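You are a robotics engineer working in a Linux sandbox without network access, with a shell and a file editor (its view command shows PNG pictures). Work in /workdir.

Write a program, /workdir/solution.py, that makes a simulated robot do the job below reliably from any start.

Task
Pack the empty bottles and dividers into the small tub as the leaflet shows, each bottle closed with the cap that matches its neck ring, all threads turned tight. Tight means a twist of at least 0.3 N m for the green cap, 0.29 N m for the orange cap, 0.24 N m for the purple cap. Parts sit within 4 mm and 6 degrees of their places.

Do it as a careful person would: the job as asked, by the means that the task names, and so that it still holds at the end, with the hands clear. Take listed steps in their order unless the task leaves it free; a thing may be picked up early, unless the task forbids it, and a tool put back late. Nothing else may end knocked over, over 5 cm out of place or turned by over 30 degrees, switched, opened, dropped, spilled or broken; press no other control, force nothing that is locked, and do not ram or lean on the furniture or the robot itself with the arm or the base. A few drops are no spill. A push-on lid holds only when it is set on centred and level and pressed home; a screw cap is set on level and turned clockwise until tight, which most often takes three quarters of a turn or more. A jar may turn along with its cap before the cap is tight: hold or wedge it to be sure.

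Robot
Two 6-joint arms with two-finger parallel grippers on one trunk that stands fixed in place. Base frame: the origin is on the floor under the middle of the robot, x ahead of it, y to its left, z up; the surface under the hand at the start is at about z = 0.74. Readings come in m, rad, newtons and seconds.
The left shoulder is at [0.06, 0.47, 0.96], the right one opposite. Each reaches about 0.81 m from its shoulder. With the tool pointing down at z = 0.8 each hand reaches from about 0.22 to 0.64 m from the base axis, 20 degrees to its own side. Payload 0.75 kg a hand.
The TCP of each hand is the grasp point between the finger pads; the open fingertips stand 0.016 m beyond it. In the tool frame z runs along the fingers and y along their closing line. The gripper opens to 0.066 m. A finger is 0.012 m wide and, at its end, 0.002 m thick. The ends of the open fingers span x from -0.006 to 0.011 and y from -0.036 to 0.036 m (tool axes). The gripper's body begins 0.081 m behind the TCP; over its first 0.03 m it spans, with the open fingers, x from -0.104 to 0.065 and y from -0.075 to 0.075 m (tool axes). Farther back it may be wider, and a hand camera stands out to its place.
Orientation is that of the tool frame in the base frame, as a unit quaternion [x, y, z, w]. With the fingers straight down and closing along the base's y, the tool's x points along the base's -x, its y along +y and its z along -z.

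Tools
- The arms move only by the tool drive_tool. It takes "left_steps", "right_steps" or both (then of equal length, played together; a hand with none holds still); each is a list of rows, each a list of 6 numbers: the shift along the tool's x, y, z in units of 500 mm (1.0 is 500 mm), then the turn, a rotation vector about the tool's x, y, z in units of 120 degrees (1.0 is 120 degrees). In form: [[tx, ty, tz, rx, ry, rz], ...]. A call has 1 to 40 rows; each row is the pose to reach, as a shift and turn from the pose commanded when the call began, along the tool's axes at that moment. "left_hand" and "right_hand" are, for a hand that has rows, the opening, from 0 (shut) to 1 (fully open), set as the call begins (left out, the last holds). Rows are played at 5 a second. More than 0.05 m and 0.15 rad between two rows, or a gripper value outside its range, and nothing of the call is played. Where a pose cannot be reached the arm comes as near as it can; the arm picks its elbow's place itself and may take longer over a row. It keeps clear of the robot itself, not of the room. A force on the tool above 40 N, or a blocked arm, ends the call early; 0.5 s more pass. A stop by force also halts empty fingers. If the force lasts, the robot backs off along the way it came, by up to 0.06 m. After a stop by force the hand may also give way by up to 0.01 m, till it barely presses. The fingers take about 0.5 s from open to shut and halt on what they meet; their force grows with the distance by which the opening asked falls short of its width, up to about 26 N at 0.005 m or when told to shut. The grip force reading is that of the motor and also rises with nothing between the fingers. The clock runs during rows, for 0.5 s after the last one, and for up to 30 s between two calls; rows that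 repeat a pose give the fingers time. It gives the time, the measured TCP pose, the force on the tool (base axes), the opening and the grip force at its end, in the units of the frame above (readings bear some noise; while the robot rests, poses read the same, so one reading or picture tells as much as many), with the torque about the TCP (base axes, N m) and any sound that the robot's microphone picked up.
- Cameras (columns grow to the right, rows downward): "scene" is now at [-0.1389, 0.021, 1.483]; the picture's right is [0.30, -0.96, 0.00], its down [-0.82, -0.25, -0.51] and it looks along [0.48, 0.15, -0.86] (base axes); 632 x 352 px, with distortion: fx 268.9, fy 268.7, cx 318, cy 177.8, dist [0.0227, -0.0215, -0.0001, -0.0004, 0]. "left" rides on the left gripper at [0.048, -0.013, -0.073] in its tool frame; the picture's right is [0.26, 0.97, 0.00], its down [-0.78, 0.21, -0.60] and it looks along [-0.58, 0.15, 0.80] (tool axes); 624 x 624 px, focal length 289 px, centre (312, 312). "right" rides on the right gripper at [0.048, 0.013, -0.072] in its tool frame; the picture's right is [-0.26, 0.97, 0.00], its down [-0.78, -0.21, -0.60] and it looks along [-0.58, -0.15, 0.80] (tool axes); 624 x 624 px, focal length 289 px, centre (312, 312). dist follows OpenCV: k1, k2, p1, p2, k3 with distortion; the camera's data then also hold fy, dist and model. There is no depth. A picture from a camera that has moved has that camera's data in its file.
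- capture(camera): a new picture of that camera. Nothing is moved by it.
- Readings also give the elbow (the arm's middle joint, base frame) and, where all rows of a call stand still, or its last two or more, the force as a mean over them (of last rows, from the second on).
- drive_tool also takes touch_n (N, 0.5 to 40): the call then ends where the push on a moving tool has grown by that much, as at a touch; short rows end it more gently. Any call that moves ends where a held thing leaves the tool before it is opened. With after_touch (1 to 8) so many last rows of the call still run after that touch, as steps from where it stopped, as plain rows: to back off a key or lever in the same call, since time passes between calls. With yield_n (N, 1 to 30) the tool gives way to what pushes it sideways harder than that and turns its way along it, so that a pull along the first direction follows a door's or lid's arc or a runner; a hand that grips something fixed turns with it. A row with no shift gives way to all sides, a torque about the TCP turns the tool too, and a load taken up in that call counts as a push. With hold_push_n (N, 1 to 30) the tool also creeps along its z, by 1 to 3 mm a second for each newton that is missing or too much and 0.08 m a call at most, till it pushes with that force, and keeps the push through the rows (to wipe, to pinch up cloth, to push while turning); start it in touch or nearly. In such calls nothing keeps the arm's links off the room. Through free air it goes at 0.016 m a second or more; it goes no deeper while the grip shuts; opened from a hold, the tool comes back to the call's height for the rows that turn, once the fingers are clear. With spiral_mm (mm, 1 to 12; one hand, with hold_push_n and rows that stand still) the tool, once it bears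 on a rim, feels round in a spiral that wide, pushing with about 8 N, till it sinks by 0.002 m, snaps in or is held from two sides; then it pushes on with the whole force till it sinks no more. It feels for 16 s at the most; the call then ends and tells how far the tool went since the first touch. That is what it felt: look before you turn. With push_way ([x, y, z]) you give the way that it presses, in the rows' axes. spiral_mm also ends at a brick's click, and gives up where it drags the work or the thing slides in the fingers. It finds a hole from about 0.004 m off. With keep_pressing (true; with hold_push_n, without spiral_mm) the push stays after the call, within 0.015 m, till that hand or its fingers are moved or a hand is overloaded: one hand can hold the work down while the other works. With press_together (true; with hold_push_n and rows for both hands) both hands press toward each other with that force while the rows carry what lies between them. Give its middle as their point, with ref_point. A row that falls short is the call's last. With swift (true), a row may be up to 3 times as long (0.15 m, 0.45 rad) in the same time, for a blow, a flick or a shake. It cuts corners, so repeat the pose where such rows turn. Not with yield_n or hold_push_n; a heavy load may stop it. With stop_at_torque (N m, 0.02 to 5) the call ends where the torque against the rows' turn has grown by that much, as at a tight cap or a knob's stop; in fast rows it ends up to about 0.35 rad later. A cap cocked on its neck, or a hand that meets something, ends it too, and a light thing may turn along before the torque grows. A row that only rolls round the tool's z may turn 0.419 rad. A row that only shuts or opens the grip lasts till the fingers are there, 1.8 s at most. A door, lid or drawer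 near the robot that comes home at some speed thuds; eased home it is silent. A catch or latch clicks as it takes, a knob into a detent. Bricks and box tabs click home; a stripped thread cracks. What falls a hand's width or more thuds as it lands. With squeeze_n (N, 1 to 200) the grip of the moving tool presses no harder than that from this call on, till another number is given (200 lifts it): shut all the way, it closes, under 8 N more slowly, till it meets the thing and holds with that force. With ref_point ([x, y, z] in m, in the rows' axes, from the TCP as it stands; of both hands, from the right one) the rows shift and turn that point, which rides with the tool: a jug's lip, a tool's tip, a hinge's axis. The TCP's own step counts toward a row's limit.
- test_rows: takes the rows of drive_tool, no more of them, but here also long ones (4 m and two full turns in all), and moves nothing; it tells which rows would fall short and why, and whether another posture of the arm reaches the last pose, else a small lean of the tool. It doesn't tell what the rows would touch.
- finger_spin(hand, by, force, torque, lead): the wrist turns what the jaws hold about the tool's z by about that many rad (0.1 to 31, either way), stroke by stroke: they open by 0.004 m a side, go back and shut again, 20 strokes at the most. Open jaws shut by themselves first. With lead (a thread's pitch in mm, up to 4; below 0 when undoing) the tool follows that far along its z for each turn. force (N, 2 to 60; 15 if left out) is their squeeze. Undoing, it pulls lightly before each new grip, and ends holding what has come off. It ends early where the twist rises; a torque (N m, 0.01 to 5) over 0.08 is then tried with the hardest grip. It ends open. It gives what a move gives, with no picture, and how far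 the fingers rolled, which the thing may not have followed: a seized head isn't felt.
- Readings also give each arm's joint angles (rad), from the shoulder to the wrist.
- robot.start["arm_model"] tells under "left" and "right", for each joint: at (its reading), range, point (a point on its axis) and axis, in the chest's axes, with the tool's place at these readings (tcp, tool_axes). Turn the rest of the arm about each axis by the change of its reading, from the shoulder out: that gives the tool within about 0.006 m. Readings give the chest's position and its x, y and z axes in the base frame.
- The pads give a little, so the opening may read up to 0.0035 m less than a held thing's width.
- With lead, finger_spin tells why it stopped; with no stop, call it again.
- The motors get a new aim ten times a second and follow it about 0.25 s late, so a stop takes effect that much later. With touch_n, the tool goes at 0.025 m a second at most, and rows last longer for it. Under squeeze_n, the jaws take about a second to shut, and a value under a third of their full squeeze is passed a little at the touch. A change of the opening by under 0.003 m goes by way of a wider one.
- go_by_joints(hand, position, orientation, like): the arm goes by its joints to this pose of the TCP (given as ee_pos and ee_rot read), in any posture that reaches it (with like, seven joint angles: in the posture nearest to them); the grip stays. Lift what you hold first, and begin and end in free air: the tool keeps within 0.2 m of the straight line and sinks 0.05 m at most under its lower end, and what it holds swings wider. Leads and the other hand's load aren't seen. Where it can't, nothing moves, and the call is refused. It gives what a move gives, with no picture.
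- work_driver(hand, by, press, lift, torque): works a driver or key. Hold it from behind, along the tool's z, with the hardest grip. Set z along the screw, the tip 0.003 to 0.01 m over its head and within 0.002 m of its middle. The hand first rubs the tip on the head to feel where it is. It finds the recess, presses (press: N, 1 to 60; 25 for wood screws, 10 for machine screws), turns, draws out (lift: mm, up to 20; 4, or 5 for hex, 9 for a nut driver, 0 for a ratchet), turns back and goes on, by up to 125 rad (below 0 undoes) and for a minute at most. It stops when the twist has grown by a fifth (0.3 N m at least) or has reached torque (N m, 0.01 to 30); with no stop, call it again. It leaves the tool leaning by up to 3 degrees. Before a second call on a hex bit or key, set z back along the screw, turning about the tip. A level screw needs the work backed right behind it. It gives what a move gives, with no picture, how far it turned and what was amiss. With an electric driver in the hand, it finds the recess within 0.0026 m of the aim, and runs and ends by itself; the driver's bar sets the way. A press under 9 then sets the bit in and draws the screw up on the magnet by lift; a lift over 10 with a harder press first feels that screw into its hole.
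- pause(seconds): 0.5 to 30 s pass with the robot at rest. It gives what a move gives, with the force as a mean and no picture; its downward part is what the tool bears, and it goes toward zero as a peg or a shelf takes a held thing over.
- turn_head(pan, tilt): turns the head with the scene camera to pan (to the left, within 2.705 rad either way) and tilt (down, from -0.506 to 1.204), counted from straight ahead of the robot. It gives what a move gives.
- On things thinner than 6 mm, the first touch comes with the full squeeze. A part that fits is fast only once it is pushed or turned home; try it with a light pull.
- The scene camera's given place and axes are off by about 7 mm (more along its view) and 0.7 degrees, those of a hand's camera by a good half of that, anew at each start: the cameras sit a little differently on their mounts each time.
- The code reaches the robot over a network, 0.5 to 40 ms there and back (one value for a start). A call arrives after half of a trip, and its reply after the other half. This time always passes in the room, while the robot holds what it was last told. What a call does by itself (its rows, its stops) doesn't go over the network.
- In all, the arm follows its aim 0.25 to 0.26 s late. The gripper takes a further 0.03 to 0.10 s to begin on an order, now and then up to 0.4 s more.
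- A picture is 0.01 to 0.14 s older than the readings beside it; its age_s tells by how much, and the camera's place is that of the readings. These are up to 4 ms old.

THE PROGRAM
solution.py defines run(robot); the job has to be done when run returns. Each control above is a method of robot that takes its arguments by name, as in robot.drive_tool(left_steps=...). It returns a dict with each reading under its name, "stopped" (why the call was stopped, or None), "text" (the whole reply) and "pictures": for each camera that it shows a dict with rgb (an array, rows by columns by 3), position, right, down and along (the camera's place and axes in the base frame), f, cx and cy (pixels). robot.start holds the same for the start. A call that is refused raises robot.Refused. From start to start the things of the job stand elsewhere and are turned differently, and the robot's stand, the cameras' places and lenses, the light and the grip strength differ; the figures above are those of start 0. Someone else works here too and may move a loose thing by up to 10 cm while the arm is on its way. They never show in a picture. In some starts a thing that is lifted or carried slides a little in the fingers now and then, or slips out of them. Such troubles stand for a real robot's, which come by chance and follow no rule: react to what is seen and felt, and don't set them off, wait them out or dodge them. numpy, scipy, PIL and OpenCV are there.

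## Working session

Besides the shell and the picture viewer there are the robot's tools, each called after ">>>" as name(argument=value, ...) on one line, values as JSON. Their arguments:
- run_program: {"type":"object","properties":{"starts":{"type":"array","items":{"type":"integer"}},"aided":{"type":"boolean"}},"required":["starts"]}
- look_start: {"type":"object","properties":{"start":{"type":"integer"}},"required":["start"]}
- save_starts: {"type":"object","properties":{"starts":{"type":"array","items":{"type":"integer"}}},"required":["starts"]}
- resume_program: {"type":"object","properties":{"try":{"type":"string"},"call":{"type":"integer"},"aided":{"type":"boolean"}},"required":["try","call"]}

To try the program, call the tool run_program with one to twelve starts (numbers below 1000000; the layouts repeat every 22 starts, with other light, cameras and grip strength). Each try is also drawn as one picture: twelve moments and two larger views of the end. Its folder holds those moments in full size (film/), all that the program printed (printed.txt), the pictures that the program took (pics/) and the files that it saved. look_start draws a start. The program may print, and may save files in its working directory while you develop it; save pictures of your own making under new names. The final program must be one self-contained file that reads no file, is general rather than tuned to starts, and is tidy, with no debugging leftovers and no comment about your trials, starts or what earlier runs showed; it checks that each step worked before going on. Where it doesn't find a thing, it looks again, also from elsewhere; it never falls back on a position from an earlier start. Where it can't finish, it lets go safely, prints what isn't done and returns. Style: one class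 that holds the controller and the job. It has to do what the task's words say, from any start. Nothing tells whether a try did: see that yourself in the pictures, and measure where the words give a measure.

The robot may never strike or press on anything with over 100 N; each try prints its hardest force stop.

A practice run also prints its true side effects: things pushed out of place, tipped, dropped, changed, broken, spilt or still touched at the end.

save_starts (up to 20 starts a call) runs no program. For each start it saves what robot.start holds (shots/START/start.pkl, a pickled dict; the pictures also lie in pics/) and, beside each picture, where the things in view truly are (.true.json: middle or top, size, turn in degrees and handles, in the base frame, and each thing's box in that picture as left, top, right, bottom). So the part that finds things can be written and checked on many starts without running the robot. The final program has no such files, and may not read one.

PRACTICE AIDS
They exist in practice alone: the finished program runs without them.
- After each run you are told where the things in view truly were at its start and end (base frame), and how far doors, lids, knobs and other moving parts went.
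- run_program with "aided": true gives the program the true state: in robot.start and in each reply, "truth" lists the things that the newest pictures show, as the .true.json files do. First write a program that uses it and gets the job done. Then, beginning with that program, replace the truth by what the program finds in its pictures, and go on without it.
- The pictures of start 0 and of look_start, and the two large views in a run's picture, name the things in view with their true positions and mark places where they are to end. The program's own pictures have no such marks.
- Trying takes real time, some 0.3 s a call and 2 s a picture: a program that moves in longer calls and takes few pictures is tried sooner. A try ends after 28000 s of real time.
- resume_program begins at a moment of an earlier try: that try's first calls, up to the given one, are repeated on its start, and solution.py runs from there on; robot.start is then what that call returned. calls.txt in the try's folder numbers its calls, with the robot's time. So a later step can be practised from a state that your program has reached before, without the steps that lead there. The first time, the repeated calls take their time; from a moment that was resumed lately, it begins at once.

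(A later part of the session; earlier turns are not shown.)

```bash
cd /workdir && cat src/n_seeing.py src/q_tub.py
```

```text
    # ---- Looking ----

    def snap(self, hand):
        """A picture from the hand's camera, with what stands in its way."""
        shot, arm = self.robot.capture(camera=hand)['pictures'][hand], self.arm[hand]
        picture = SimpleNamespace(
            hand=hand, rgb=shot['rgb'], focal=shot['f'], centre=np.array([shot['cx'], shot['cy']]) - 0.5, gain=arm.gain,
            given=camera_pose(shot), joints=self.read_joints(hand), other_arm=self.arm_solids(OTHER[hand]))
        picture.pose = self.camera(picture)
        picture.free = free_of_fingers(picture, arm.lens @ arm.seat, self.width(hand))
        self.keep(picture)  #dev
        return picture

    def camera(self, picture):
        arm = self.arm[picture.hand]
        return self.correction(picture.hand, picture.joints) @ picture.given @ arm.seat @ arm.mount

    def adjust(self, sights, spreads, calibrate=False, rounds=(3, 2, 1, 1)):
        """Moves things and cameras till the sights fit; spreads lists how far each thing (and in which way) may be off.

        A sight tells, for points of a thing, the planes through the camera in which they were seen.
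        """
        things, pictures = ([*{id(item): item for item in (getattr(sight, key) for sight in sights)}.values()]
                            for key in ('thing', 'picture'))
        row = {id(item): 6 * k for k, item in enumerate(things + pictures)}
        arms = {hand: 6 * len(row) + 12 * k for k, hand in enumerate(SIDE)}
        scale = np.concatenate([spreads(thing) for thing in things] + [CAMERA_SPREAD] * len(pictures)
                               + [ARM_SPREAD * calibrate] * 2)
        values, starts = np.zeros(len(scale)), [thing.pose for thing in things]
        for hand, k in arms.items():
            values[k:k + 12] = np.r_[self.arm[hand].offset, untwist(self.arm[hand].mount)]
        for picture in pictures:
            picture.pose = self.camera(picture)
        for slack in rounds:
            matrix, pull = np.zeros((len(scale),) * 2), np.zeros(len(scale))
            effects = {id(picture): calibrate and self.arm_effect(picture) for picture in pictures}
            for sight in sights:
                to_camera = invert(sight.picture.pose) @ sight.thing.pose
                points, normals = carry(to_camera, sight.points), sight.planes @ to_camera[:3, :3]
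                error = (points * sight.planes).sum(1)
                camera = -np.c_[sight.planes, np.cross(points, sight.planes)]
                slopes = np.c_[normals, np.cross(sight.points, normals), camera,
                               camera @ effects[id(sight.picture)] if calibrate else np.zeros((len(error), 12))]
                blur = 0.0004 + 0.002 * norm(points, axis=1)
                weights = sight.weights / (blur ** 2 + (error / slack) ** 2)
                index = np.r_[row[id(sight.thing)] + np.arange(6), row[id(sight.picture)] + np.arange(6),
                              arms[sight.picture.hand] + np.arange(12)]
                matrix[np.ix_(index, index)] += slopes.T @ (weights[:, None] * slopes)
                pull[index] -= slopes.T @ (weights * error)
            values += scale * np.linalg.solve(scale[:, None] * matrix * scale + np.eye(len(scale)),
                                              scale * pull - values / np.where(scale > 0, scale, 1))
            for hand, k in arms.items():
                self.arm[hand].offset, self.arm[hand].mount = values[k:k + 6].copy(), twist(values[k + 6:k + 12])
            for thing, start in sorted(zip(things, starts), key=lambda pair: pair[0] is not self.tub):
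                self.move(thing, start @ twist(values[row[id(thing)]:][:6]))
            for picture in pictures:
                picture.pose = self.camera(picture) @ twist(values[row[id(picture)]:][:6])

    def arm_effect(self, picture):
        """How the camera moves, in its own frame, with the arm's joint offsets and with its mount."""
        joints = picture.joints + self.arm[picture.hand].offset
        moves = forward(picture.hand, joints + 1e-5 * np.eye(6)) @ invert(forward(picture.hand, joints))
        return np.c_[untwist(invert(picture.pose) @ moves @ picture.pose).T / 1e-5, np.eye(6)]

    def seat_camera(self, hand, pictures):
        """Finds how the camera sits on the hand from the open fingers, the one thing that all its pictures share."""
        arm, pictures = self.arm[hand], [picture for picture in pictures if picture.hand == hand]
        blend = SimpleNamespace(**vars(pictures[0]))
        blend.rgb = np.median([picture.rgb for picture in pictures], 0).astype(np.uint8)
        blend.free, blend.other_arm = np.ones_like(blend.free), []
        fingers = make('fingers', hand, 'hand', blend.pose @ invert(arm.lens))
        self.fit([fingers], [blend], lambda _: np.repeat([0.004, 0], 3))
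        arm.seat = invert(fingers.pose @ arm.lens) @ blend.pose
        for picture in pictures:
            picture.pose = self.camera(picture)
            picture.free = free_of_fingers(picture, arm.lens @ arm.seat, FULL_OPENING)

    def calibrate(self, pictures):
        """Finds the joints' offsets and the cameras' mounts from the caps, which most pictures show."""
        found = [(picture, *blob) for picture in pictures for blob in cap_blobs(picture)]
        for radius in (0.07, 0.025):
            blobs, sights = [(picture, colour, ray, cap_place(picture, ray)) for picture, colour, ray in found], []
            for colour in COLUMNS * 2:
                places = np.array([blob[3] for blob in blobs if blob[1] == colour]).reshape(-1, 3)
                if len(places) < 3:
                    continue
                near = places[(norm(places[:, None] - places, axis=-1) < radius).sum(1).argmax()]
                cap = make('cap', colour, 'table', shift(*near))
                seen = [blob[1] == colour and norm(blob[3] - near) < radius for blob in blobs]
                sights += [SimpleNamespace(picture=picture, thing=cap, points=np.zeros((2, 3)), weights=np.ones(2),
                                           planes=unit(np.cross(ray, [X, Y])))
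                           for picture, _, ray, _ in itertools.compress(blobs, seen)]
                blobs = [blob for blob, used in zip(blobs, seen) if not used]
            self.adjust(sights, lambda cap: [0.05, 0.05, 0, 0, 0, 0], True, (30, 20, 10, 5, 3, 3))
            for picture in pictures:
                picture.pose = self.camera(picture)

    def balance(self, pictures):
        """Sets each camera's colour gains so that the table is grey."""
        points = np.stack(np.meshgrid(np.arange(0.32, 0.66, 0.01), np.arange(-0.5, 0.5, 0.01), TABLE), -1)[:, :, 0]
        for hand in SIDE:
            colours = np.vstack([colours_at(picture, points)[sample(picture.free, project(picture, points)) > 0]
                                 for picture in pictures if picture.hand == hand]) + 1
            self.arm[hand].gain /= np.median(colours / colours.mean(1, keepdims=True), 0)

    def blockers(self, thing):
        """What hides the thing; of a bottle, only its body does."""
        others = [other for other in self.things if other is not thing and other.place != 'lost']
        return [solid for other in others for solid in solids_of(other)[:1 if other.kind == 'bottle' else None]]

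    def sights(self, things, pictures, reach):
        """What the pictures show of the things; what sits in one of them counts as a part of it."""
        traces = []
        for thing in things:
            for part in [thing] + [part for part in self.cargo(thing) if id(part) not in map(id, things)]:
                solids = self.blockers(part)
                traces += [trace_edges(part, thing, picture, solids) for picture in pictures
                           if norm(part.pose[:3, 3] - picture.pose[:3, 3]) < 0.55]
        return [sight_of(trace, reach) for trace in traces if trace]

    def fit(self, things, pictures, spreads):
        """Lays the things' outlines on the pictures; returns for each how well they show it, from 0 to 1."""
        for picture in pictures:
            picture.pose = self.camera(picture)
        for thing in things:
            traces = self.sights([thing], pictures, 0.002)
            if traces:
                self.move(thing, thing.pose @ best_shift(traces, spreads(thing), self.random))
        for reach in (0.002, 0.0012):
            sights = self.sights(things, pictures, reach)
            self.adjust(sights, spreads)
        self.last_sights = sights  #dev
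        return [quality([sight for sight in sights if sight.thing is thing]) for thing in things]

    def locate(self, thing, view, pictures):
        """Finds a thing that lies somewhere in the view from above; tells whether it did."""
        yaws = {'cap': [0], 'tub': np.arange(0, 180, 3), 'bottle': np.arange(0, 360, 6)}[thing.kind]
        free = gap(view.points * [1, 1, 0] + (TABLE + 0.008) * Z, self.solids(thing, *self.cargo(thing))[2:]) > 0.006
        before, best, starts = thing.pose, (0.8 * SURE[thing.kind], thing.pose), []
        for place, _ in search(thing.kind, thing.sort, view, rad(yaws), free):
            pose = resting(thing.kind, place)
            if thing.kind == 'bottle':
                starts += [pose, pose @ flat(sum(LABELS[thing.sort][1:]), 0, np.pi)]
            else:
                starts.append(pose @ turn(2, np.pi * (before is not None and pose[:3, 0] @ before[:3, 0] < 0)))
        for pose in starts:
            self.move(thing, pose)
            near = sorted(pictures, key=lambda picture: norm(picture.pose[:2, 3] - pose[:2, 3]))[:8]
            shown, = self.fit([thing], near, lambda thing: freedom(thing, 0.007, 0.06))
            self.note('candidate', thing.kind, thing.sort, place_of(pose), 0.0, shown)  #dev
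            if shown > best[0]:
                best = shown, thing.pose
            if shown > SURE[thing.kind]:
                break
        self.move(thing, best[1])
        return thing.pose is not before

    def spot(self, thing, pictures):
        """Finds a thing about where it was; tells whether it did."""
        before = thing.pose
        for angle in (0, 0.2, -0.2, 0.4, -0.4) if self.cargo(thing) else (0,):
            self.move(thing, before @ turn(2, angle))
            shown, = self.fit([thing], pictures, lambda thing: freedom(thing, 0.004, 0.04))
            self.tell(thing, 'spot', shown, untwist(invert(before) @ thing.pose) * 1000)  #dev
            if shown > SURE[thing.kind]:
                return True
        self.move(thing, before)
        return False

    def look_around(self, point):
        """Pictures of a point from several sides, by the nearer free hand."""
        hand, pictures = min(self.free_hands(), key=lambda hand: norm(point - SHOULDER[hand])), []
        self.park(OTHER[hand])
        for toward in heading(point - SHOULDER[hand]) + np.array([-1.2, 0, 1.2]):
            view = self.choose_view(hand, point, 0.3, rad(30), toward)
            if view is not None:
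                self.travel(hand, view, FULL_OPENING)
                pictures.append(self.snap(hand))
        return pictures

    def find_again(self, thing):
        """Looks for a thing from other places: round where it last was, then over the whole table."""
        self.note('find again', thing.kind, thing.sort, thing.place)  #dev
        loose, pictures = self.tub if thing.place == 'tub' else thing, []
        if thing.pose is not None:
            if thing.place == 'lost':
                thing.pose = resting(thing.kind, place_of(thing.pose))
            pictures = self.look_around(thing.pose[:3, 3])
        found = bool(pictures) and self.spot(loose, pictures)
        if not found and loose.kind != 'divider':
            height = TABLE + VIEW_HEIGHT[loose.kind]
            found = bool(pictures) and self.locate(loose, top_view(pictures, height, loose.pose[:2, 3], (0.24, 0.24)), pictures)
            if not found:
                pictures = self.survey_pictures()
                found = self.locate(loose, top_view(pictures, height), pictures)
        if not found or loose is not thing and not self.spot(thing, pictures):
            raise RuntimeError('the %s %s is nowhere to be seen' % (thing.sort, thing.kind))
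        if thing.place == 'lost':
            thing.place = 'table'

    def look_at(self, thing, hand):
        """Checks where a thing is, which someone may have moved; tells whether it is still about where it was."""
        before, joints, opening = thing.pose, self.arm[hand].aim, self.width(hand)
        seen = self.spot(thing, [self.snap(hand)]) or thing.place == 'hand'
        if not seen:
            self.find_again(thing)
        stayed = distance(before, thing.pose) < 0.015
        if stayed and not seen:
            self.park(OTHER[hand])
            self.travel(hand, joints, opening)
        return stayed

    def check_hold(self, hand, pictures, *bases):
        """Measures how the thing sits in the fingers, and where the base is that it goes on; False if it is gone."""
        arm = self.arm[hand]
        if not self.holds(hand):
            return False
        thing = arm.held
        best = 0.8 * SURE[thing.kind], thing.pose
        hold = squared(arm.hold, arm.grasp) if thing.kind == 'divider' else arm.hold
        for pivot, slide in SLIPS[:1 if thing.kind == 'cap' else None]:
            thing.pose = self.pose(hand) @ shift(z=slide) @ turn(1, pivot) @ hold
            shown = self.fit([thing, *bases], pictures, lambda other: HELD[thing.kind] if other is thing else freedom(other, 0.002, 0.01))
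            self.tell(thing, 'held', pivot, slide, shown, untwist(invert(self.pose(hand)) @ thing.pose @ invert(arm.hold)) * 1000)  #dev
            if shown[0] > best[0]:
                best = shown[0], thing.pose
            if shown[0] > SURE[thing.kind] + 0.1:
                break
        self.set_held(hand, thing, invert(self.pose(hand)) @ best[1])
        return self.holds(hand)

    def survey_pictures(self):
        pictures = []
        for hand in sorted(SIDE, key=lambda hand: -abs(self.pose(hand)[1, 3])):
            self.park(hand)
        for hand in self.free_hands():
            for view in SURVEY * [1, SIDE[hand], 1, SIDE[hand], 1, SIDE[hand]]:
                self.travel(hand, inverse(hand, shift(*view[:3]) @ tool(*rad(view[3:])))[0][0], FULL_OPENING)
                pictures.append(self.snap(hand))
            self.park(hand)
        return pictures

    def survey(self, pictures):
        """Finds everything on the table, and calibrates the arms on it."""
        for hand in SIDE:
            self.seat_camera(hand, pictures)
        self.balance(pictures)
        self.calibrate(pictures)
        low, middle, high = (top_view(pictures, TABLE + height) for height in VIEW_HEIGHT.values())
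        x, y = low.points[..., 0], low.points[..., 1]
        steps = np.median(abs(np.diff(low.light, axis=0))[:, abs(y[0]) < 0.4], 1)
        self.edge = x[np.argmax(steps * (abs(x[1:, 0] - 0.27) < 0.075)), 0]
        foot = search('leaflet', '', low, rad(np.arange(-20, 21, 2)), (abs(x - self.edge - 0.48) < 0.1) & (abs(y) < 0.25))
        racks = search('rack', '', high, rad(np.arange(0, 360, 4)), x < self.edge + 0.4)
        if not foot or not racks:
            raise RuntimeError('the leaflet or the rack is not to be seen')
        self.leaflet, self.back = make('leaflet', '', 'table', resting('leaflet', foot[0][0])), foot[0][0][0]
        self.rack = make('rack', '', 'table', resting('rack', racks[0][0]))
        dividers = [make('divider', sort, 'rack', self.rack.pose @ shift(0, k * RACK_PITCH, RACK_FLOOR + DIVIDER_HEIGHT / 2))
                    for k, sort in ((1, 'long'), (0, 'short'), (-1, 'short'))]
        self.tub = make('tub', 'small', 'lost')
        self.things = [self.leaflet, self.rack, self.tub] + dividers + [
            make(kind, colour, 'lost') for kind in ('bottle', 'cap') for colour in COLUMNS * 2]
        self.fit(dividers, pictures, lambda divider: np.array([0.006, 0.004, 0, 0, 0, 0.03]))
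        for thing in self.things:
            if thing.place == 'lost' and self.locate(thing, {'cap': low, 'bottle': middle, 'tub': high}[thing.kind], pictures):
                thing.place = 'table'
        found = [thing for thing in self.things[2:] if thing.place != 'lost']
        for reach in (0.004, 0.002, 0.0012):
            sights = self.sights(found, pictures, reach)
            self.adjust(sights, lambda thing: freedom(thing, 0.01, 0.05), calibrate=True)
        self.rack.pose = flat(*np.mean([divider.pose[:2, 3] for divider in dividers], 0), heading(dividers[0].pose[:3, 0]), TABLE)
        self.last_sights = sights  #dev

    def choose_view(self, hand, point, distance, slant, toward=None, others=None):
        """Joint angles from which the hand's camera sees the point, or None.

        It should look down at this slant from the vertical and, if given, toward this heading.
        """
        lens = self.arm[hand].lens
        yaw, pitch, roll, far = grid(rad(np.arange(0, 360, 15)), rad(np.arange(0, 101, 10)), [0, np.pi], [1, 1.2, 1.45])
        poses = tool(yaw, pitch, roll)
        ray = poses[:, :3, :3] @ lens[:3, :3] @ [0, -0.25, 0.968]
        poses[:, :3, 3] = point - distance * far[:, None] * ray - poses[:, :3, :3] @ lens[:3, 3]
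        cost = ((np.arccos(-ray[:, 2]) - slant) / 0.2) ** 2 + 6 * (far - 1)
        if toward is not None:
            cost += (np.sin(slant) * wrap(heading(ray) - toward) / 0.25) ** 2
        others = self.arm_solids(OTHER[hand]) if others is None else others
        sight = point - distance * far[:, None, None] * np.linspace(0.15, 1, 12)[:, None] * ray[:, None]
        cost += (np.maximum(0.04 - gap(sight, others).min(1), 0) / 0.015) ** 2
        view = self.choose(hand, poses[:, None], cost, FULL_OPENING, self.solids() + others, margin=0.025, comfort=0.05)
        return view and view.joints[0]
    # ---- Bringing the tub into reach ----

    def station_cost(self, places, capper):
        """How badly the tub serves at these places, with its +y side toward the holding arm.

        The capping arm has to come straight down on that row, the other one to reach it from the side.
        """
        poses, holder = flat(*places.T), OTHER[capper]
        row = carry(poses, np.array([[x, CELL[1], 0] for x in (-CELL[0], CELL[0])]))[..., :2]
        near, far = (norm(row - SHOULDER[hand][:2], axis=-1).max(1) for hand in (capper, holder))
        askew = wrap(heading(SHOULDER[holder][:2] - row.mean(1)) - places[:, 2] - np.pi / 2)
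        rack = gap(poses[:, :3, 3] + (TABLE + 0.012) * Z, solids_of(self.rack))
        cost = ((np.maximum(near - 0.51, 0) / 0.01) ** 2 + (np.maximum(far - 0.69, 0) / 0.015) ** 2 + (askew / 0.12) ** 2
                + (np.maximum(0.15 - rack, 0) / 0.008) ** 2 + (np.maximum(self.edge + 0.13 - places[:, 0], 0) / 0.015) ** 2)
        stand = row[..., 0].min(1) + 0.18 * poses[:, 0, 1] - STAND[0]  # room for the hand that comes from the side
        cost += (np.maximum(near - 0.526, 0) / 0.002) ** 2 + (np.maximum(0.04 - stand, 0) / 0.008) ** 2
        for divider in self.all('divider', place='rack'):
            cost += (np.maximum(0.03 - tub_room(places, placed_balls(divider, divider.pose)), 0) / 0.003) ** 2
        return cost

    def choose_sides(self):
        """The arm that has the more room beside the rack screws the caps on; the tub's station is on its side."""
        options = []
        for hand, side in SIDE.items():
            places = np.stack(grid(np.arange(0.3, 0.55, 0.005), side * np.arange(0.05, 0.35, 0.005),
                                   np.pi / 2 + side * rad(np.arange(40, 90, 3))), -1)
            cost = self.station_cost(places, hand) + 30 * side * self.rack.pose[1, 3]
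            options.append((cost.min(), hand, places[cost.argmin()]))
        _, self.capper, self.station = min(options)
        self.holder = OTHER[self.capper]

    def station_room(self):
        """Where nothing may lie, so that the tub can be turned round."""
        return [block(shift(*self.station[:2], TABLE), [0, 0, 0.2], 0.125)]

    def tub_way(self, goal):
        """Places (x, y, yaw) along which the tub can slide to the goal, around the rack and loose things."""
        start, step, turns = place_of(self.tub.pose), 0.015, 18
        axes = [start[0] + step * np.arange(-28, 20), start[1] + step * np.arange(-38, 39), start[2] + np.arange(turns) * np.pi / turns]
        axes[0] = axes[0][(axes[0] > min(self.edge + 0.07, start[0] - step)) & (axes[0] < max(0.7, start[0] + step))]
        axes[1] = axes[1][abs(axes[1]) < max(0.34, abs(start[1]) + step)]
        places = np.stack(np.meshgrid(*axes, indexing='ij'), -1)
        fixed = [placed_balls(thing, thing.pose) for thing in [self.rack] + self.all('divider', place='rack')]
        fixed.append([[self.back + 1, start[1], 0, 1]])
        loose = [placed_balls(thing, thing.pose) for thing in self.all('bottle', place='table') + self.all('cap', place='table')]
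        toll = 1 + (np.maximum(0.03 - tub_room(places, np.vstack(fixed)), 0) / 0.005) ** 2
        if loose:
            toll += 4 * np.clip(1 - tub_room(places, np.vstack(loose)) / 0.02, 0, 1)
        toll += 20 * np.maximum(places[..., 0] - 0.55, 0)
        index = np.arange(toll.size).reshape(toll.shape)
        tails, heads, lengths = [], [], []
        for move in list(itertools.product((-1, 0, 1), repeat=3))[:13]:
            inner = tuple(slice(max(d, 0), n + min(d, 0)) for d, n in zip(move[:2], toll.shape))
            tails.append(index[inner].ravel())
            heads.append(np.roll(index, move, (0, 1, 2))[inner].ravel())
            lengths.append(norm(move) * (toll.flat[tails[-1]] + toll.flat[heads[-1]]))
        graph = sparse.csr_matrix((np.concatenate(lengths), (np.concatenate(tails), np.concatenate(heads))), (toll.size,) * 2)
        first, last = (index.flat[(norm(places[..., :2] - end[:2], axis=-1) + abs(wrap(places[..., 2] - end[2], np.pi))).argmin()]
                       for end in (start, goal))
        previous, nodes = csgraph.dijkstra(graph, False, last, return_predecessors=True)[1], [first]
        while nodes[-1] != last:
            nodes.append(previous[nodes[-1]])
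        way = np.vstack([start, places.reshape(-1, 3)[nodes[1:-1]], goal])
        way[:, 2] = np.unwrap(way[:, 2], period=np.pi)
        for _ in range(3):
            way[1:-1] = (way[:-2] + 2 * way[1:-1] + way[2:]) / 4
        return way

    def drag_tub(self, way):
        """Pinches the wall where that takes the tub farthest along the way, and slides it there."""
        grasps, cargo, drag = wall_grasps(), self.cargo(self.tub), None
        poses = flat(*way.T, TABLE) @ grasps.poses[:, None]
        paths = np.concatenate([poses[:, :1] @ shift(z=-0.06), poses], 1)
        solids, balls = self.solids(self.tub, *cargo), hand_balls(grasps.opening)
        inside = gap(carry(poses[:, 0], balls[:, :3]), [solid for thing in cargo for solid in solids_of(thing)]) - balls[:, 3]
        cost = np.where(inside.min(1) > 0.002, grasps.cost, np.inf)
        for count in range(len(way), 1, -1):
            options = [self.choose(hand, paths[:, :count + 1], cost, grasps.opening, solids) for hand in self.free_hands()]
            drag = min(filter(None, options), key=lambda option: option.cost, default=None)
            if drag:
                break
        if drag is None:
            raise RuntimeError('the tub is out of reach')
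        hand = drag.hand
        self.note('drag', hand, count, len(way), way[0], way[count - 1], drag.cost)  #dev
        self.park(OTHER[hand])
        self.travel(hand, drag.joints[0], grasps.opening)
        if not self.look_at(self.tub, hand):
            return
        goal = self.tub.pose @ grasps.poses[drag.index]
        self.glide(hand, goal @ shift(z=-0.028))
        if not self.in_place(hand):
            return
        self.glide(hand, goal, step=0.012)
        if grasps.width[0] < self.grip(hand, 0) < grasps.width[1]:
            self.note('pinch', self.width(hand), self.miss(hand) * 1000)  #dev
            hold = invert(self.pose(hand)) @ self.tub.pose
            self.follow(hand, np.vstack([np.linspace(a, b, 3)[1:] for a, b in zip(drag.joints[1:], drag.joints[2:])]))
            self.settle(hand, 0.003, tries=2)
            self.move(self.tub, flat(*place_of(self.pose(hand) @ hold), TABLE))
        self.let_go(hand, grasps.opening)
        self.look_at(self.tub, hand)

    def steer_tub(self, goal):
        """Slides and turns the full tub toward the goal: the fingers, dipped in among the necks, push the bottles."""
        step = goal - place_of(self.tub.pose)
        step[2] = np.clip(step[2], -1.7, 1.7)
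        slack = 0.006 if abs(step[2]) > 0.4 else 0.015  # a long turn wedges the fingers between two bottles
        play = np.r_[slack * step[:2] / max(norm(step[:2]), 0.01), PADDLE_PLAY * np.clip(step[2] / 0.05, -1, 1)]
        grasps = shift(z=PADDLE_HEIGHT) @ tool(rad([90, -90]))
        moves = np.vstack([np.linspace(0, step + play, 12), step])

        def path(grasp):
            poses = flat(*(place_of(self.tub.pose) + moves).T, TABLE) @ grasp
            return np.concatenate([above(poses[:1], 0.085)[0], poses])

        paths = np.array([path(grasp) for grasp in grasps])
        paddle = self.choose(self.capper, paths, 0, PADDLE_WIDTH, []) or self.choose(self.holder, paths, 0, PADDLE_WIDTH, [])
        if paddle is None:
            raise RuntimeError('the tub is out of reach')
        hand = paddle.hand
        self.park(OTHER[hand])
        self.travel(hand, paddle.joints[0], PADDLE_WIDTH)
        if not self.look_at(self.tub, hand):
            return
        poses = path(grasps[paddle.index])
        if self.lower(hand, poses[1], (0.05, 0)):
            self.glide(hand, poses[-2], step=0.008, angle=0.07)
            self.tell(self.tub, 'steered', step, self.miss(hand) * 1000)  #dev
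            self.glide(hand, poses[-1], step=0.008)
            self.move(self.tub, poses[-1] @ invert(grasps[paddle.index]))
        self.glide(hand, shift(z=0.085) @ self.pose(hand), step=0.012)
        self.look_at(self.tub, hand)

    def clear_way(self, way):
        """Lays aside what lies in the tub's way or at its station; tells whether anything did."""
        keep_out = [block(flat(*place, TABLE), [*TUB_HALF, 0.2]) for place in way] + self.station_room()
        moved = False
        for thing in sorted(self.all('bottle', place='table') + self.all('cap', place='table'),
                            key=lambda thing: (thing.kind != 'bottle', -abs(thing.pose[1, 3]))):
            balls = placed_balls(thing, thing.pose)
            if (gap(balls[:, :3], keep_out[2:]) - balls[:, 3]).min() < 0.008:
                self.put_aside(thing, keep_out)
                moved = True
        return moved

    def bring_tub(self, half_turns=0, slack=6):
        """Slides the tub to where both arms can work on it; a full one can also be turned round."""
        least = self.station_cost(self.station[None], self.capper)[0]
        yaw = place_of(self.tub.pose)[2]
        left = wrap(self.station[2] - yaw, np.pi) + half_turns * np.pi
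        for attempt in range(12):
            place = place_of(self.tub.pose)
            left, yaw = left - wrap(place[2] - yaw), place[2]
            cost = self.station_cost(np.array([place, place + [0, 0, np.pi]]), self.capper).min()
            self.note('station', place, self.station, cost - least, left) if attempt else 0  #dev
            if cost < least + (max(3, attempt + 1) if attempt else slack) and (abs(left) < 1 or not half_turns):
                return
            if len(self.all('bottle', place='tub')) == 6:
                self.steer_tub(np.r_[self.station[:2], yaw + left])
            else:
                way = self.tub_way(self.station)
                if not self.clear_way(way):
                    self.drag_tub(way)
        raise RuntimeError('the tub could not be brought into reach')
```

```bash
cd /workdir && cat src/p_handling.py src/r_dividers.py src/s_bottles.py
```

```text
    # ---- Picking up and setting down ----

    def plan_carry(self, hands, thing, grasps, targets, target_cost, landing, others=()):
        """The best way to take the thing and set it on one of the targets, or None.

        The landing lists the shifts from the target that the thing passes on its way down.
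        """
        solids, plans = self.solids(thing) + list(others), []
        for hand, (variants, cost) in itertools.product(hands, zip(grasps.poses, grasps.cost)):
            poses = thing.pose @ variants
            paths = np.stack([poses @ shift(z=-0.06), poses @ shift(z=-0.025), poses, shift(z=grasps.rise) @ poses], 1)
            pick = self.choose(hand, paths, cost, grasps.opening, solids, margin=0.0, comfort=0.012)
            if pick is None or plans and pick.cost > min(plan.cost for plan in plans):
                continue
            plan = SimpleNamespace(hand=hand, thing=thing, grasps=grasps, grasp=variants[0], pick=pick,
                                   spin=variants[pick.index] @ invert(variants[0]), targets=targets, target_cost=target_cost,
                                   seats=invert(self.tub.pose) @ targets, landing=shift(*np.vstack([landing, np.zeros(3)]).T))
            if self.plan_put(plan, plan.grasp, pick.joints[-1]):
                plan.cost = pick.cost + plan.put.cost
                plans.append(plan)
        return min(plans, key=lambda plan: plan.cost, default=None)

    def plan_put(self, plan, grasp, like=None):
        """Chooses among the plan's targets for a thing that is held like this."""
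        plan.put = self.choose(plan.hand, plan.landing @ (plan.targets @ grasp)[:, None], plan.target_cost,
                               plan.grasps.opening, self.solids(plan.thing), margin=0.0, comfort=0.012, like=like)
        plan.target = plan.put and plan.targets[plan.put.index]
        return plan.put is not None

    def take(self, plan):
        """Grips the thing as planned and lifts it; False where it has moved or the fingers miss it."""
        hand, thing, grasps = plan.hand, plan.thing, plan.grasps
        giver = OTHER[hand] if self.arm[OTHER[hand]].held is thing else None
        if not giver:
            self.park(OTHER[hand])
        self.travel(hand, plan.pick.joints[0], grasps.opening)
        if not self.look_at(thing, hand):
            return False
        goal = thing.pose @ plan.spin @ plan.grasp
        self.glide(hand, goal @ shift(z=-0.028))
        if not self.in_place(hand):
            return False
        self.glide(hand, goal, step=0.012)
        self.settle(hand, 0.0015, tries=2)
        got = self.grip(hand, 0)
        self.note('take', hand, thing.kind, thing.sort, 'width', got, 'miss', self.miss(hand) * 1000)  #dev
        if not grasps.width[0] < got < grasps.width[1]:
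            self.let_go(hand, grasps.opening)
            return False
        hold = squared(invert(self.pose(hand)) @ thing.pose @ plan.spin, plan.grasp)
        if giver:
            self.let_go(giver, grasps.opening)
        self.set_held(hand, thing, hold)
        self.arm[hand].grasp, self.arm[hand].held_width = plan.grasp, got
        self.glide(hand, shift(z=grasps.rise) @ self.pose(hand), step=0.015)
        if giver:
            self.park(giver)
        return self.holds(hand)

    def in_place(self, hand):
        """Settles the hand before it goes for a grip; one that stays off its aim draws back to begin anew."""
        if self.settle(hand, 0.0015) < 0.0045:
            return True
        self.note('not in place', self.miss(hand) * 1000)  #dev
        self.glide(hand, self.pose(hand) @ shift(z=-0.03))
        self.arm[hand].in_step = False
        return False

    def set_held(self, hand, thing, hold):
        """Notes the pose of the held thing in the tool's frame."""
        arm = self.arm[hand]
        arm.held, arm.hold, arm.load, thing.place = thing, hold, placed_balls(thing, hold), 'hand'

    def holds(self, hand):
        """Whether the fingers still have their thing between them."""
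        arm = self.arm[hand]
        if arm.held:
            arm.held.pose = self.pose(hand) @ arm.hold
            if self.width(hand) < 0.6 * arm.held_width - 0.0002:
                self.note('lost', arm.held.kind, self.width(hand), arm.held_width)  #dev
                arm.held.place, arm.held, arm.load = 'lost', None, None
        return arm.held is not None

    def let_go(self, hand, opening, place='table'):
        """Opens the fingers and draws them back."""
        arm = self.arm[hand]
        if arm.held:
            arm.held.pose, arm.held.place = self.pose(hand) @ arm.hold, place
        arm.held = arm.load = None
        self.grip(hand, opening)
        self.glide(hand, shift(z=0.02) @ self.pose(hand) @ shift(z=-0.045))

    def bring_over(self, plan):
        """Carries the held thing to where its landing begins."""
        self.travel(plan.hand, plan.put.joints[0])
        return self.holds(plan.hand)

    def lower(self, hand, goal, heights, focus=(0, 0, 0), limit=0.0045):
        """Comes down on the goal by way of these heights over it; False where something holds it up."""
        for height in heights:
            self.glide(hand, shift(z=height) @ goal, step=0.008)
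            miss = self.miss(hand, shift(z=height) @ goal, focus)
            self.note('lower', height, miss * 1000)  #dev
            if miss[2] < -limit:
                return False
        return True

    # ---- Making room ----

    def owner(self, thing):
        """The hand on the thing's side of the rack."""
        return 'left' if thing.pose[1, 3] > self.rack.pose[1, 3] else 'right'

    def free_spots(self, thing, hand, keep_out, taker):
        """Free places within the hand's reach from which the taker can go on with the thing, and their cost."""
        bottle, side = thing.kind == 'bottle', SIDE[hand]
        x, y, yaw = grid(np.arange(self.edge + 0.03, self.back - 0.03, 0.02), side * np.arange(-0.2, 0.54, 0.015),
                         rad([140, 160, 180, 200, 220, 0] if bottle else [0, 90, 180, 270]))
        poses, balls = resting(thing.kind, (x, y, yaw)), balls_of(thing)
        points = carry(poses, balls[:, :3])
        room = (gap(points, self.solids(thing)[1:] + keep_out) - balls[:, 3]).min(1)
        free = (room > 0.018) & (points[..., 0].min(1) > self.edge + 0.022) & (abs(points[..., 1]).max(1) < 0.52)
        poses, room, yaw = poses[free], room[free], yaw[free]
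        cost = 60 * np.maximum(0.035 - room, 0) + 3 * abs(yaw - np.pi) * bottle
        if taker == hand:
            cost += 25 * abs(side * poses[:, 1, 3] - (0.5 if hand == self.capper else 0.3))
            cost += 10 * abs(poses[:, 0, 3] - self.edge - 0.06) * (not bottle)
        grasps = neck_grasps() if bottle else cap_grasps([0])
        paths = above(poses @ grasps.poses[0, 0] @ turn(2, 0 if bottle else 0.4 * side), 0, 0.1)
        joints, strain = self.strain(taker, paths)
        if bottle:
            joints = joints[strain.argmin(0), np.arange(len(paths)), 0]
            cost += 800 * np.maximum(0.01 - self.clearance(taker, joints, grasps.opening, self.solids(thing)[1:]), 0)
        return poses, cost + np.minimum(strain.min(0), 100 * norm(poses[:, :3, 3] - SHOULDER[taker], axis=1))

    def set_down(self, plan):
        """Lays the held thing on the plan's spot on the table, and looks whether it lies there."""
        hand, thing = plan.hand, plan.thing
        if not self.bring_over(plan) or not self.check_hold(hand, [self.snap(hand)]):
            return False
        self.lower(hand, plan.target @ invert(self.arm[hand].hold), (0.012, 0.0005))
        self.let_go(hand, plan.grasps.opening)
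        thing.pose = plan.target
        return self.look_at(thing, hand)

    def lay_back(self, plan):
        """Lays a bottle or cap that the hand could not fit on the table, to take it anew."""
        if self.holds(plan.hand):
            plan.targets, plan.target_cost = self.free_spots(plan.thing, plan.hand, self.station_room(), plan.hand)
            plan.landing = shift(z=np.array([0.07, 0]))
            if not self.plan_put(plan, invert(self.arm[plan.hand].hold)):
                raise RuntimeError('there is no room to lay the %s %s down' % (plan.thing.sort, plan.thing.kind))
            self.park(OTHER[plan.hand])
            self.set_down(plan)

    def put_aside(self, thing, keep_out, taker=None, first=None):
        """Lays a bottle or cap on a free spot, a bottle if possible with its neck toward the robot."""
        for _ in range(5):
            if thing.place == 'lost':
                self.find_again(thing)
            grasps, plan = body_grasps() if thing.kind == 'bottle' else cap_grasps([0, 20, 35, 50]), None
            for hand in sorted(self.free_hands(), key=lambda hand: hand != (first or self.owner(thing))):
                plan = plan or self.plan_carry([hand], thing, grasps, *self.free_spots(thing, hand, keep_out, taker or hand),
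                                               [0.07 * Z])
            if plan is None:
                break
            self.note('aside', thing.kind, thing.sort, place_of(thing.pose), place_of(plan.target), plan.cost)  #dev
            if self.take(plan) and self.set_down(plan):
                return
        raise RuntimeError('the %s %s could not be moved' % (thing.sort, thing.kind))

    # ---- Setting things into the tub ----

    def watch(self, plan):
        """Sends the other hand to where its camera sees the held thing come down, and how it pivots between the pads."""
        hand, point, across = OTHER[plan.hand], plan.target[:3, 3] + 0.04 * Z, plan.put.path[-1, :3, 1]
        toward = heading(across * ((point - SHOULDER[hand]) @ across))
        others = [solid for joints in plan.put.joints for solid in self.arm_solids(plan.hand, joints)]
        view = self.choose_view(hand, point, 0.26, rad(50), toward, others)
        if view is not None:
            self.travel(hand, view, FULL_OPENING)

    def come_over_tub(self, plan):
        """Brings the held thing over one of its seats and the other hand to watch; returns both hands' pictures."""
        for _ in range(4):
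            plan.targets = self.tub.pose @ plan.seats
            if not self.holds(plan.hand):
                return None
            if not self.plan_put(plan, invert(self.arm[plan.hand].hold)):
                self.bring_tub()
                continue
            if not self.bring_over(plan):
                return None
            self.watch(plan)
            pictures = [self.snap(hand) for hand in SIDE]
            if self.spot(self.tub, pictures):
                return pictures
            before = self.tub.pose
            self.find_again(self.tub)
            self.park(OTHER[plan.hand])
            if distance(before, self.tub.pose) < 0.005 and self.bring_over(plan):
                self.watch(plan)
                return [self.snap(hand) for hand in SIDE]
        raise RuntimeError('the tub is out of reach')

    def insert(self, plan, heights, tolerance):
        """Lowers the held thing into its place by way of these heights, steering by both cameras till it goes in."""
        hand, thing, arm = plan.hand, plan.thing, self.arm[plan.hand]
        foot = [-BOTTLE_HALF, 0, 0, 1] if thing.kind == 'bottle' else [0, 0, -DIVIDER_HEIGHT / 2, 1]
        pictures, aligned, blocked = self.come_over_tub(plan), False, 0
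        for _ in range(6 if thing.kind == 'bottle' else 2 * len(FEEL)):
            if not pictures or not self.check_hold(hand, pictures, self.tub):
                return False
            thing.seat = plan.seats[plan.put.index]
            goal = self.tub.pose @ shift(*FEEL[max(blocked - 1, 0)]) @ thing.seat @ invert(arm.hold)
            focus = (arm.hold @ foot)[:3]
            step = norm(self.miss(hand, shift(z=heights[0]) @ goal, focus)[:3])
            self.glide(hand, shift(z=heights[0]) @ goal)
            self.settle(hand, tolerance, focus, 6)
            self.tell(thing, 'hover', step, self.miss(hand, None, focus) * 1000)  #dev
            if aligned and step < 5 * tolerance:
                if self.lower(hand, goal, heights[1:2], focus):
                    self.settle(hand, tolerance, focus, 3)
                    if self.lower(hand, goal, heights[2:], focus):
                        self.let_go(hand, plan.grasps.opening, 'tub')
                        return self.sits(thing)
                self.glide(hand, shift(z=heights[0] + 0.012 - self.pose(hand)[2, 3] + goal[2, 3]) @ self.pose(hand))
                aligned, blocked = False, blocked + 1
            else:
                aligned = True
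            pictures = [self.snap(hand) for hand in SIDE]
            self.spot(self.tub, pictures)
        if thing.kind == 'divider':
            raise RuntimeError('a %s divider does not go into the tub' % thing.sort)
        self.lay_back(plan)
        return False

    def sits(self, thing):
        """Looks whether a thing that was let go sits in its place; if not, it counts as lying where it is seen."""
        pictures = [self.snap(hand) for hand in SIDE]
        self.spot(self.tub, pictures)
        seated = thing.pose
        for attempt in range(2):
            thing.pose = seated
            shown, = self.fit([thing], pictures, lambda thing: 0.0007 * np.repeat([1, 0], 3) + freedom(thing, PLAY[thing.kind], 0))
            self.tell(thing, 'sits', shown, (thing.pose - seated)[:3, 3] * 1000)  #dev
            if shown > SURE[thing.kind] and abs(thing.pose[2, 3] - seated[2, 3]) < 0.003:
                thing.pose = seated
                return True
            if not attempt:
                pictures = self.look_around(seated[:3, 3])
                self.spot(self.tub, pictures)
                seated = thing.pose
        thing.place, best = 'lost', (SURE[thing.kind], seated)
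        for rise, pivot in itertools.product((0.015, 0.03, 0.045, 0.06, 0.075), (0, 0.12, -0.12, 0.24, -0.24)):
            thing.pose = shift(z=rise) @ seated @ turn(1, pivot)
            shown = thing.kind == 'divider' and self.fit([thing], pictures, lambda thing: 1.5 * HELD['divider'])[0]
            if shown > best[0]:
                thing.place, best = 'rim', (shown, thing.pose)
        thing.pose = best[1]
        return False

    def pack(self, thing, pick_up, heights, tolerance):
        """Gets a thing into the tub; pick_up takes it and returns the plan, or None if that failed."""
        for _ in range(6):
            if thing.place == 'lost':
                self.find_again(thing)
            self.bring_tub()
            plan = pick_up()
            if plan and self.insert(plan, heights, tolerance):
                return
        raise RuntimeError('the %s %s could not be packed' % (thing.sort, thing.kind))
    # ---- Dividers ----

    def pick_up_divider(self, divider, slot):
        """Slot 0 takes the long divider, -1 and 1 the short ones; their middle is left free, where they cross it."""
        targets = self.tub.pose @ flat(slot * RIB, 0, abs(slot) * np.pi / 2 + np.array([0, np.pi]), FLOOR + DIVIDER_HEIGHT / 2)
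        places, landing, plan = [-0.024, 0.024] if slot else [0], [0.13 * Z, 0.06 * Z], None
        if divider.place != 'hand':
            plan = self.plan_carry(SIDE, divider, divider_grasps(places, 0.115), targets, 0, landing)
        if plan is None or divider.place == 'rack' and plan.cost > 8:
            if divider.place != 'hand' and not self.hold_out(divider):
                return None
            plan = self.plan_carry([self.capper], divider, divider_grasps(places, 0.01), targets, 0, landing,
                                   self.arm_solids(self.holder))
        if plan is None:
            raise RuntimeError('the %s divider cannot be handed over' % divider.sort)
        self.note('divider', plan.hand, plan.pick.cost, plan.put.cost, plan.pick.room)  #dev
        return plan if self.take(plan) else None

    def hold_out(self, divider):
        """The holding arm takes a divider that is too far for the other one by its end, and holds it out."""
        side = SIDE[self.holder]
        end = side * np.sign(divider.pose[1, 0])
        targets = flat(np.arange(0.3, 0.42, 0.02), -0.02 * side, end * side * np.pi / 2, TABLE + 0.18)
        grasps = divider_grasps([end * (DIVIDER_LENGTH[divider.sort] / 2 - 0.03)], 0.115)
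        grasps.cost = 30 * (grasps.poses[:, 0, 0, 2] + 0.6 * end) ** 2
        plan = self.plan_carry([self.holder], divider, grasps, targets, 0, [0.001 * Z])
        if plan is None:
            raise RuntimeError('the %s divider is out of reach' % divider.sort)
        return self.take(plan) and self.bring_over(plan) and self.check_hold(self.holder, [self.snap(self.holder)])

    def pack_dividers(self):
        for divider, slot in zip(self.all('divider'), (0, 1, -1)):
            self.pack(divider, lambda: self.pick_up_divider(divider, slot), (0.104, 0.076, 0.055, 0.03, 0.001), 0.0008)
    # ---- Bottles ----

    def row_of(self, hand):
        """The row of cells on the hand's side, as the sign of its y in the tub."""
        toward_holder = (SHOULDER[self.holder] - self.tub.pose[:3, 3]) @ self.tub.pose[:3, 1] > 0
        return 1 if toward_holder == (hand == self.holder) else -1

    def in_cell(self, colour, row):
        """The bottle in this cell, or None."""
        return next((bottle for bottle in self.all('bottle', sort=colour, place='tub') if bottle.seat[1, 3] * row > 0), None)

    def pick_up_bottle(self, bottle):
        """Takes it by the neck, for the nearer free cell of its colour; it may have to be laid round first."""
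        for _ in range(2):
            for hand in (self.owner(bottle), OTHER[self.owner(bottle)]):
                row = self.row_of(hand) * (-1 if self.in_cell(bottle.sort, self.row_of(hand)) else 1)
                targets = self.tub.pose @ cell(bottle.sort, row) @ turn(2, rad(np.arange(0, 360, 10))) @ UPRIGHT
                landing = [0.075 * row * self.tub.pose[:3, 1] + 0.125 * Z, 0.11 * Z, 0.05 * Z]
                plan = self.plan_carry([hand], bottle, neck_grasps(), targets, 0, landing)
                if plan:
                    return plan if self.take(plan) else None
            self.put_aside(bottle, self.station_room())
        return None

    def pack_bottles(self):
        for colour in COLUMNS:
            for bottle in sorted(self.all('bottle', sort=colour), key=lambda bottle: self.owner(bottle) != self.holder):
                self.pack(bottle, lambda: self.pick_up_bottle(bottle), (0.11, 0.08, 0.05, 0.025, 0.001), 0.0015)
```

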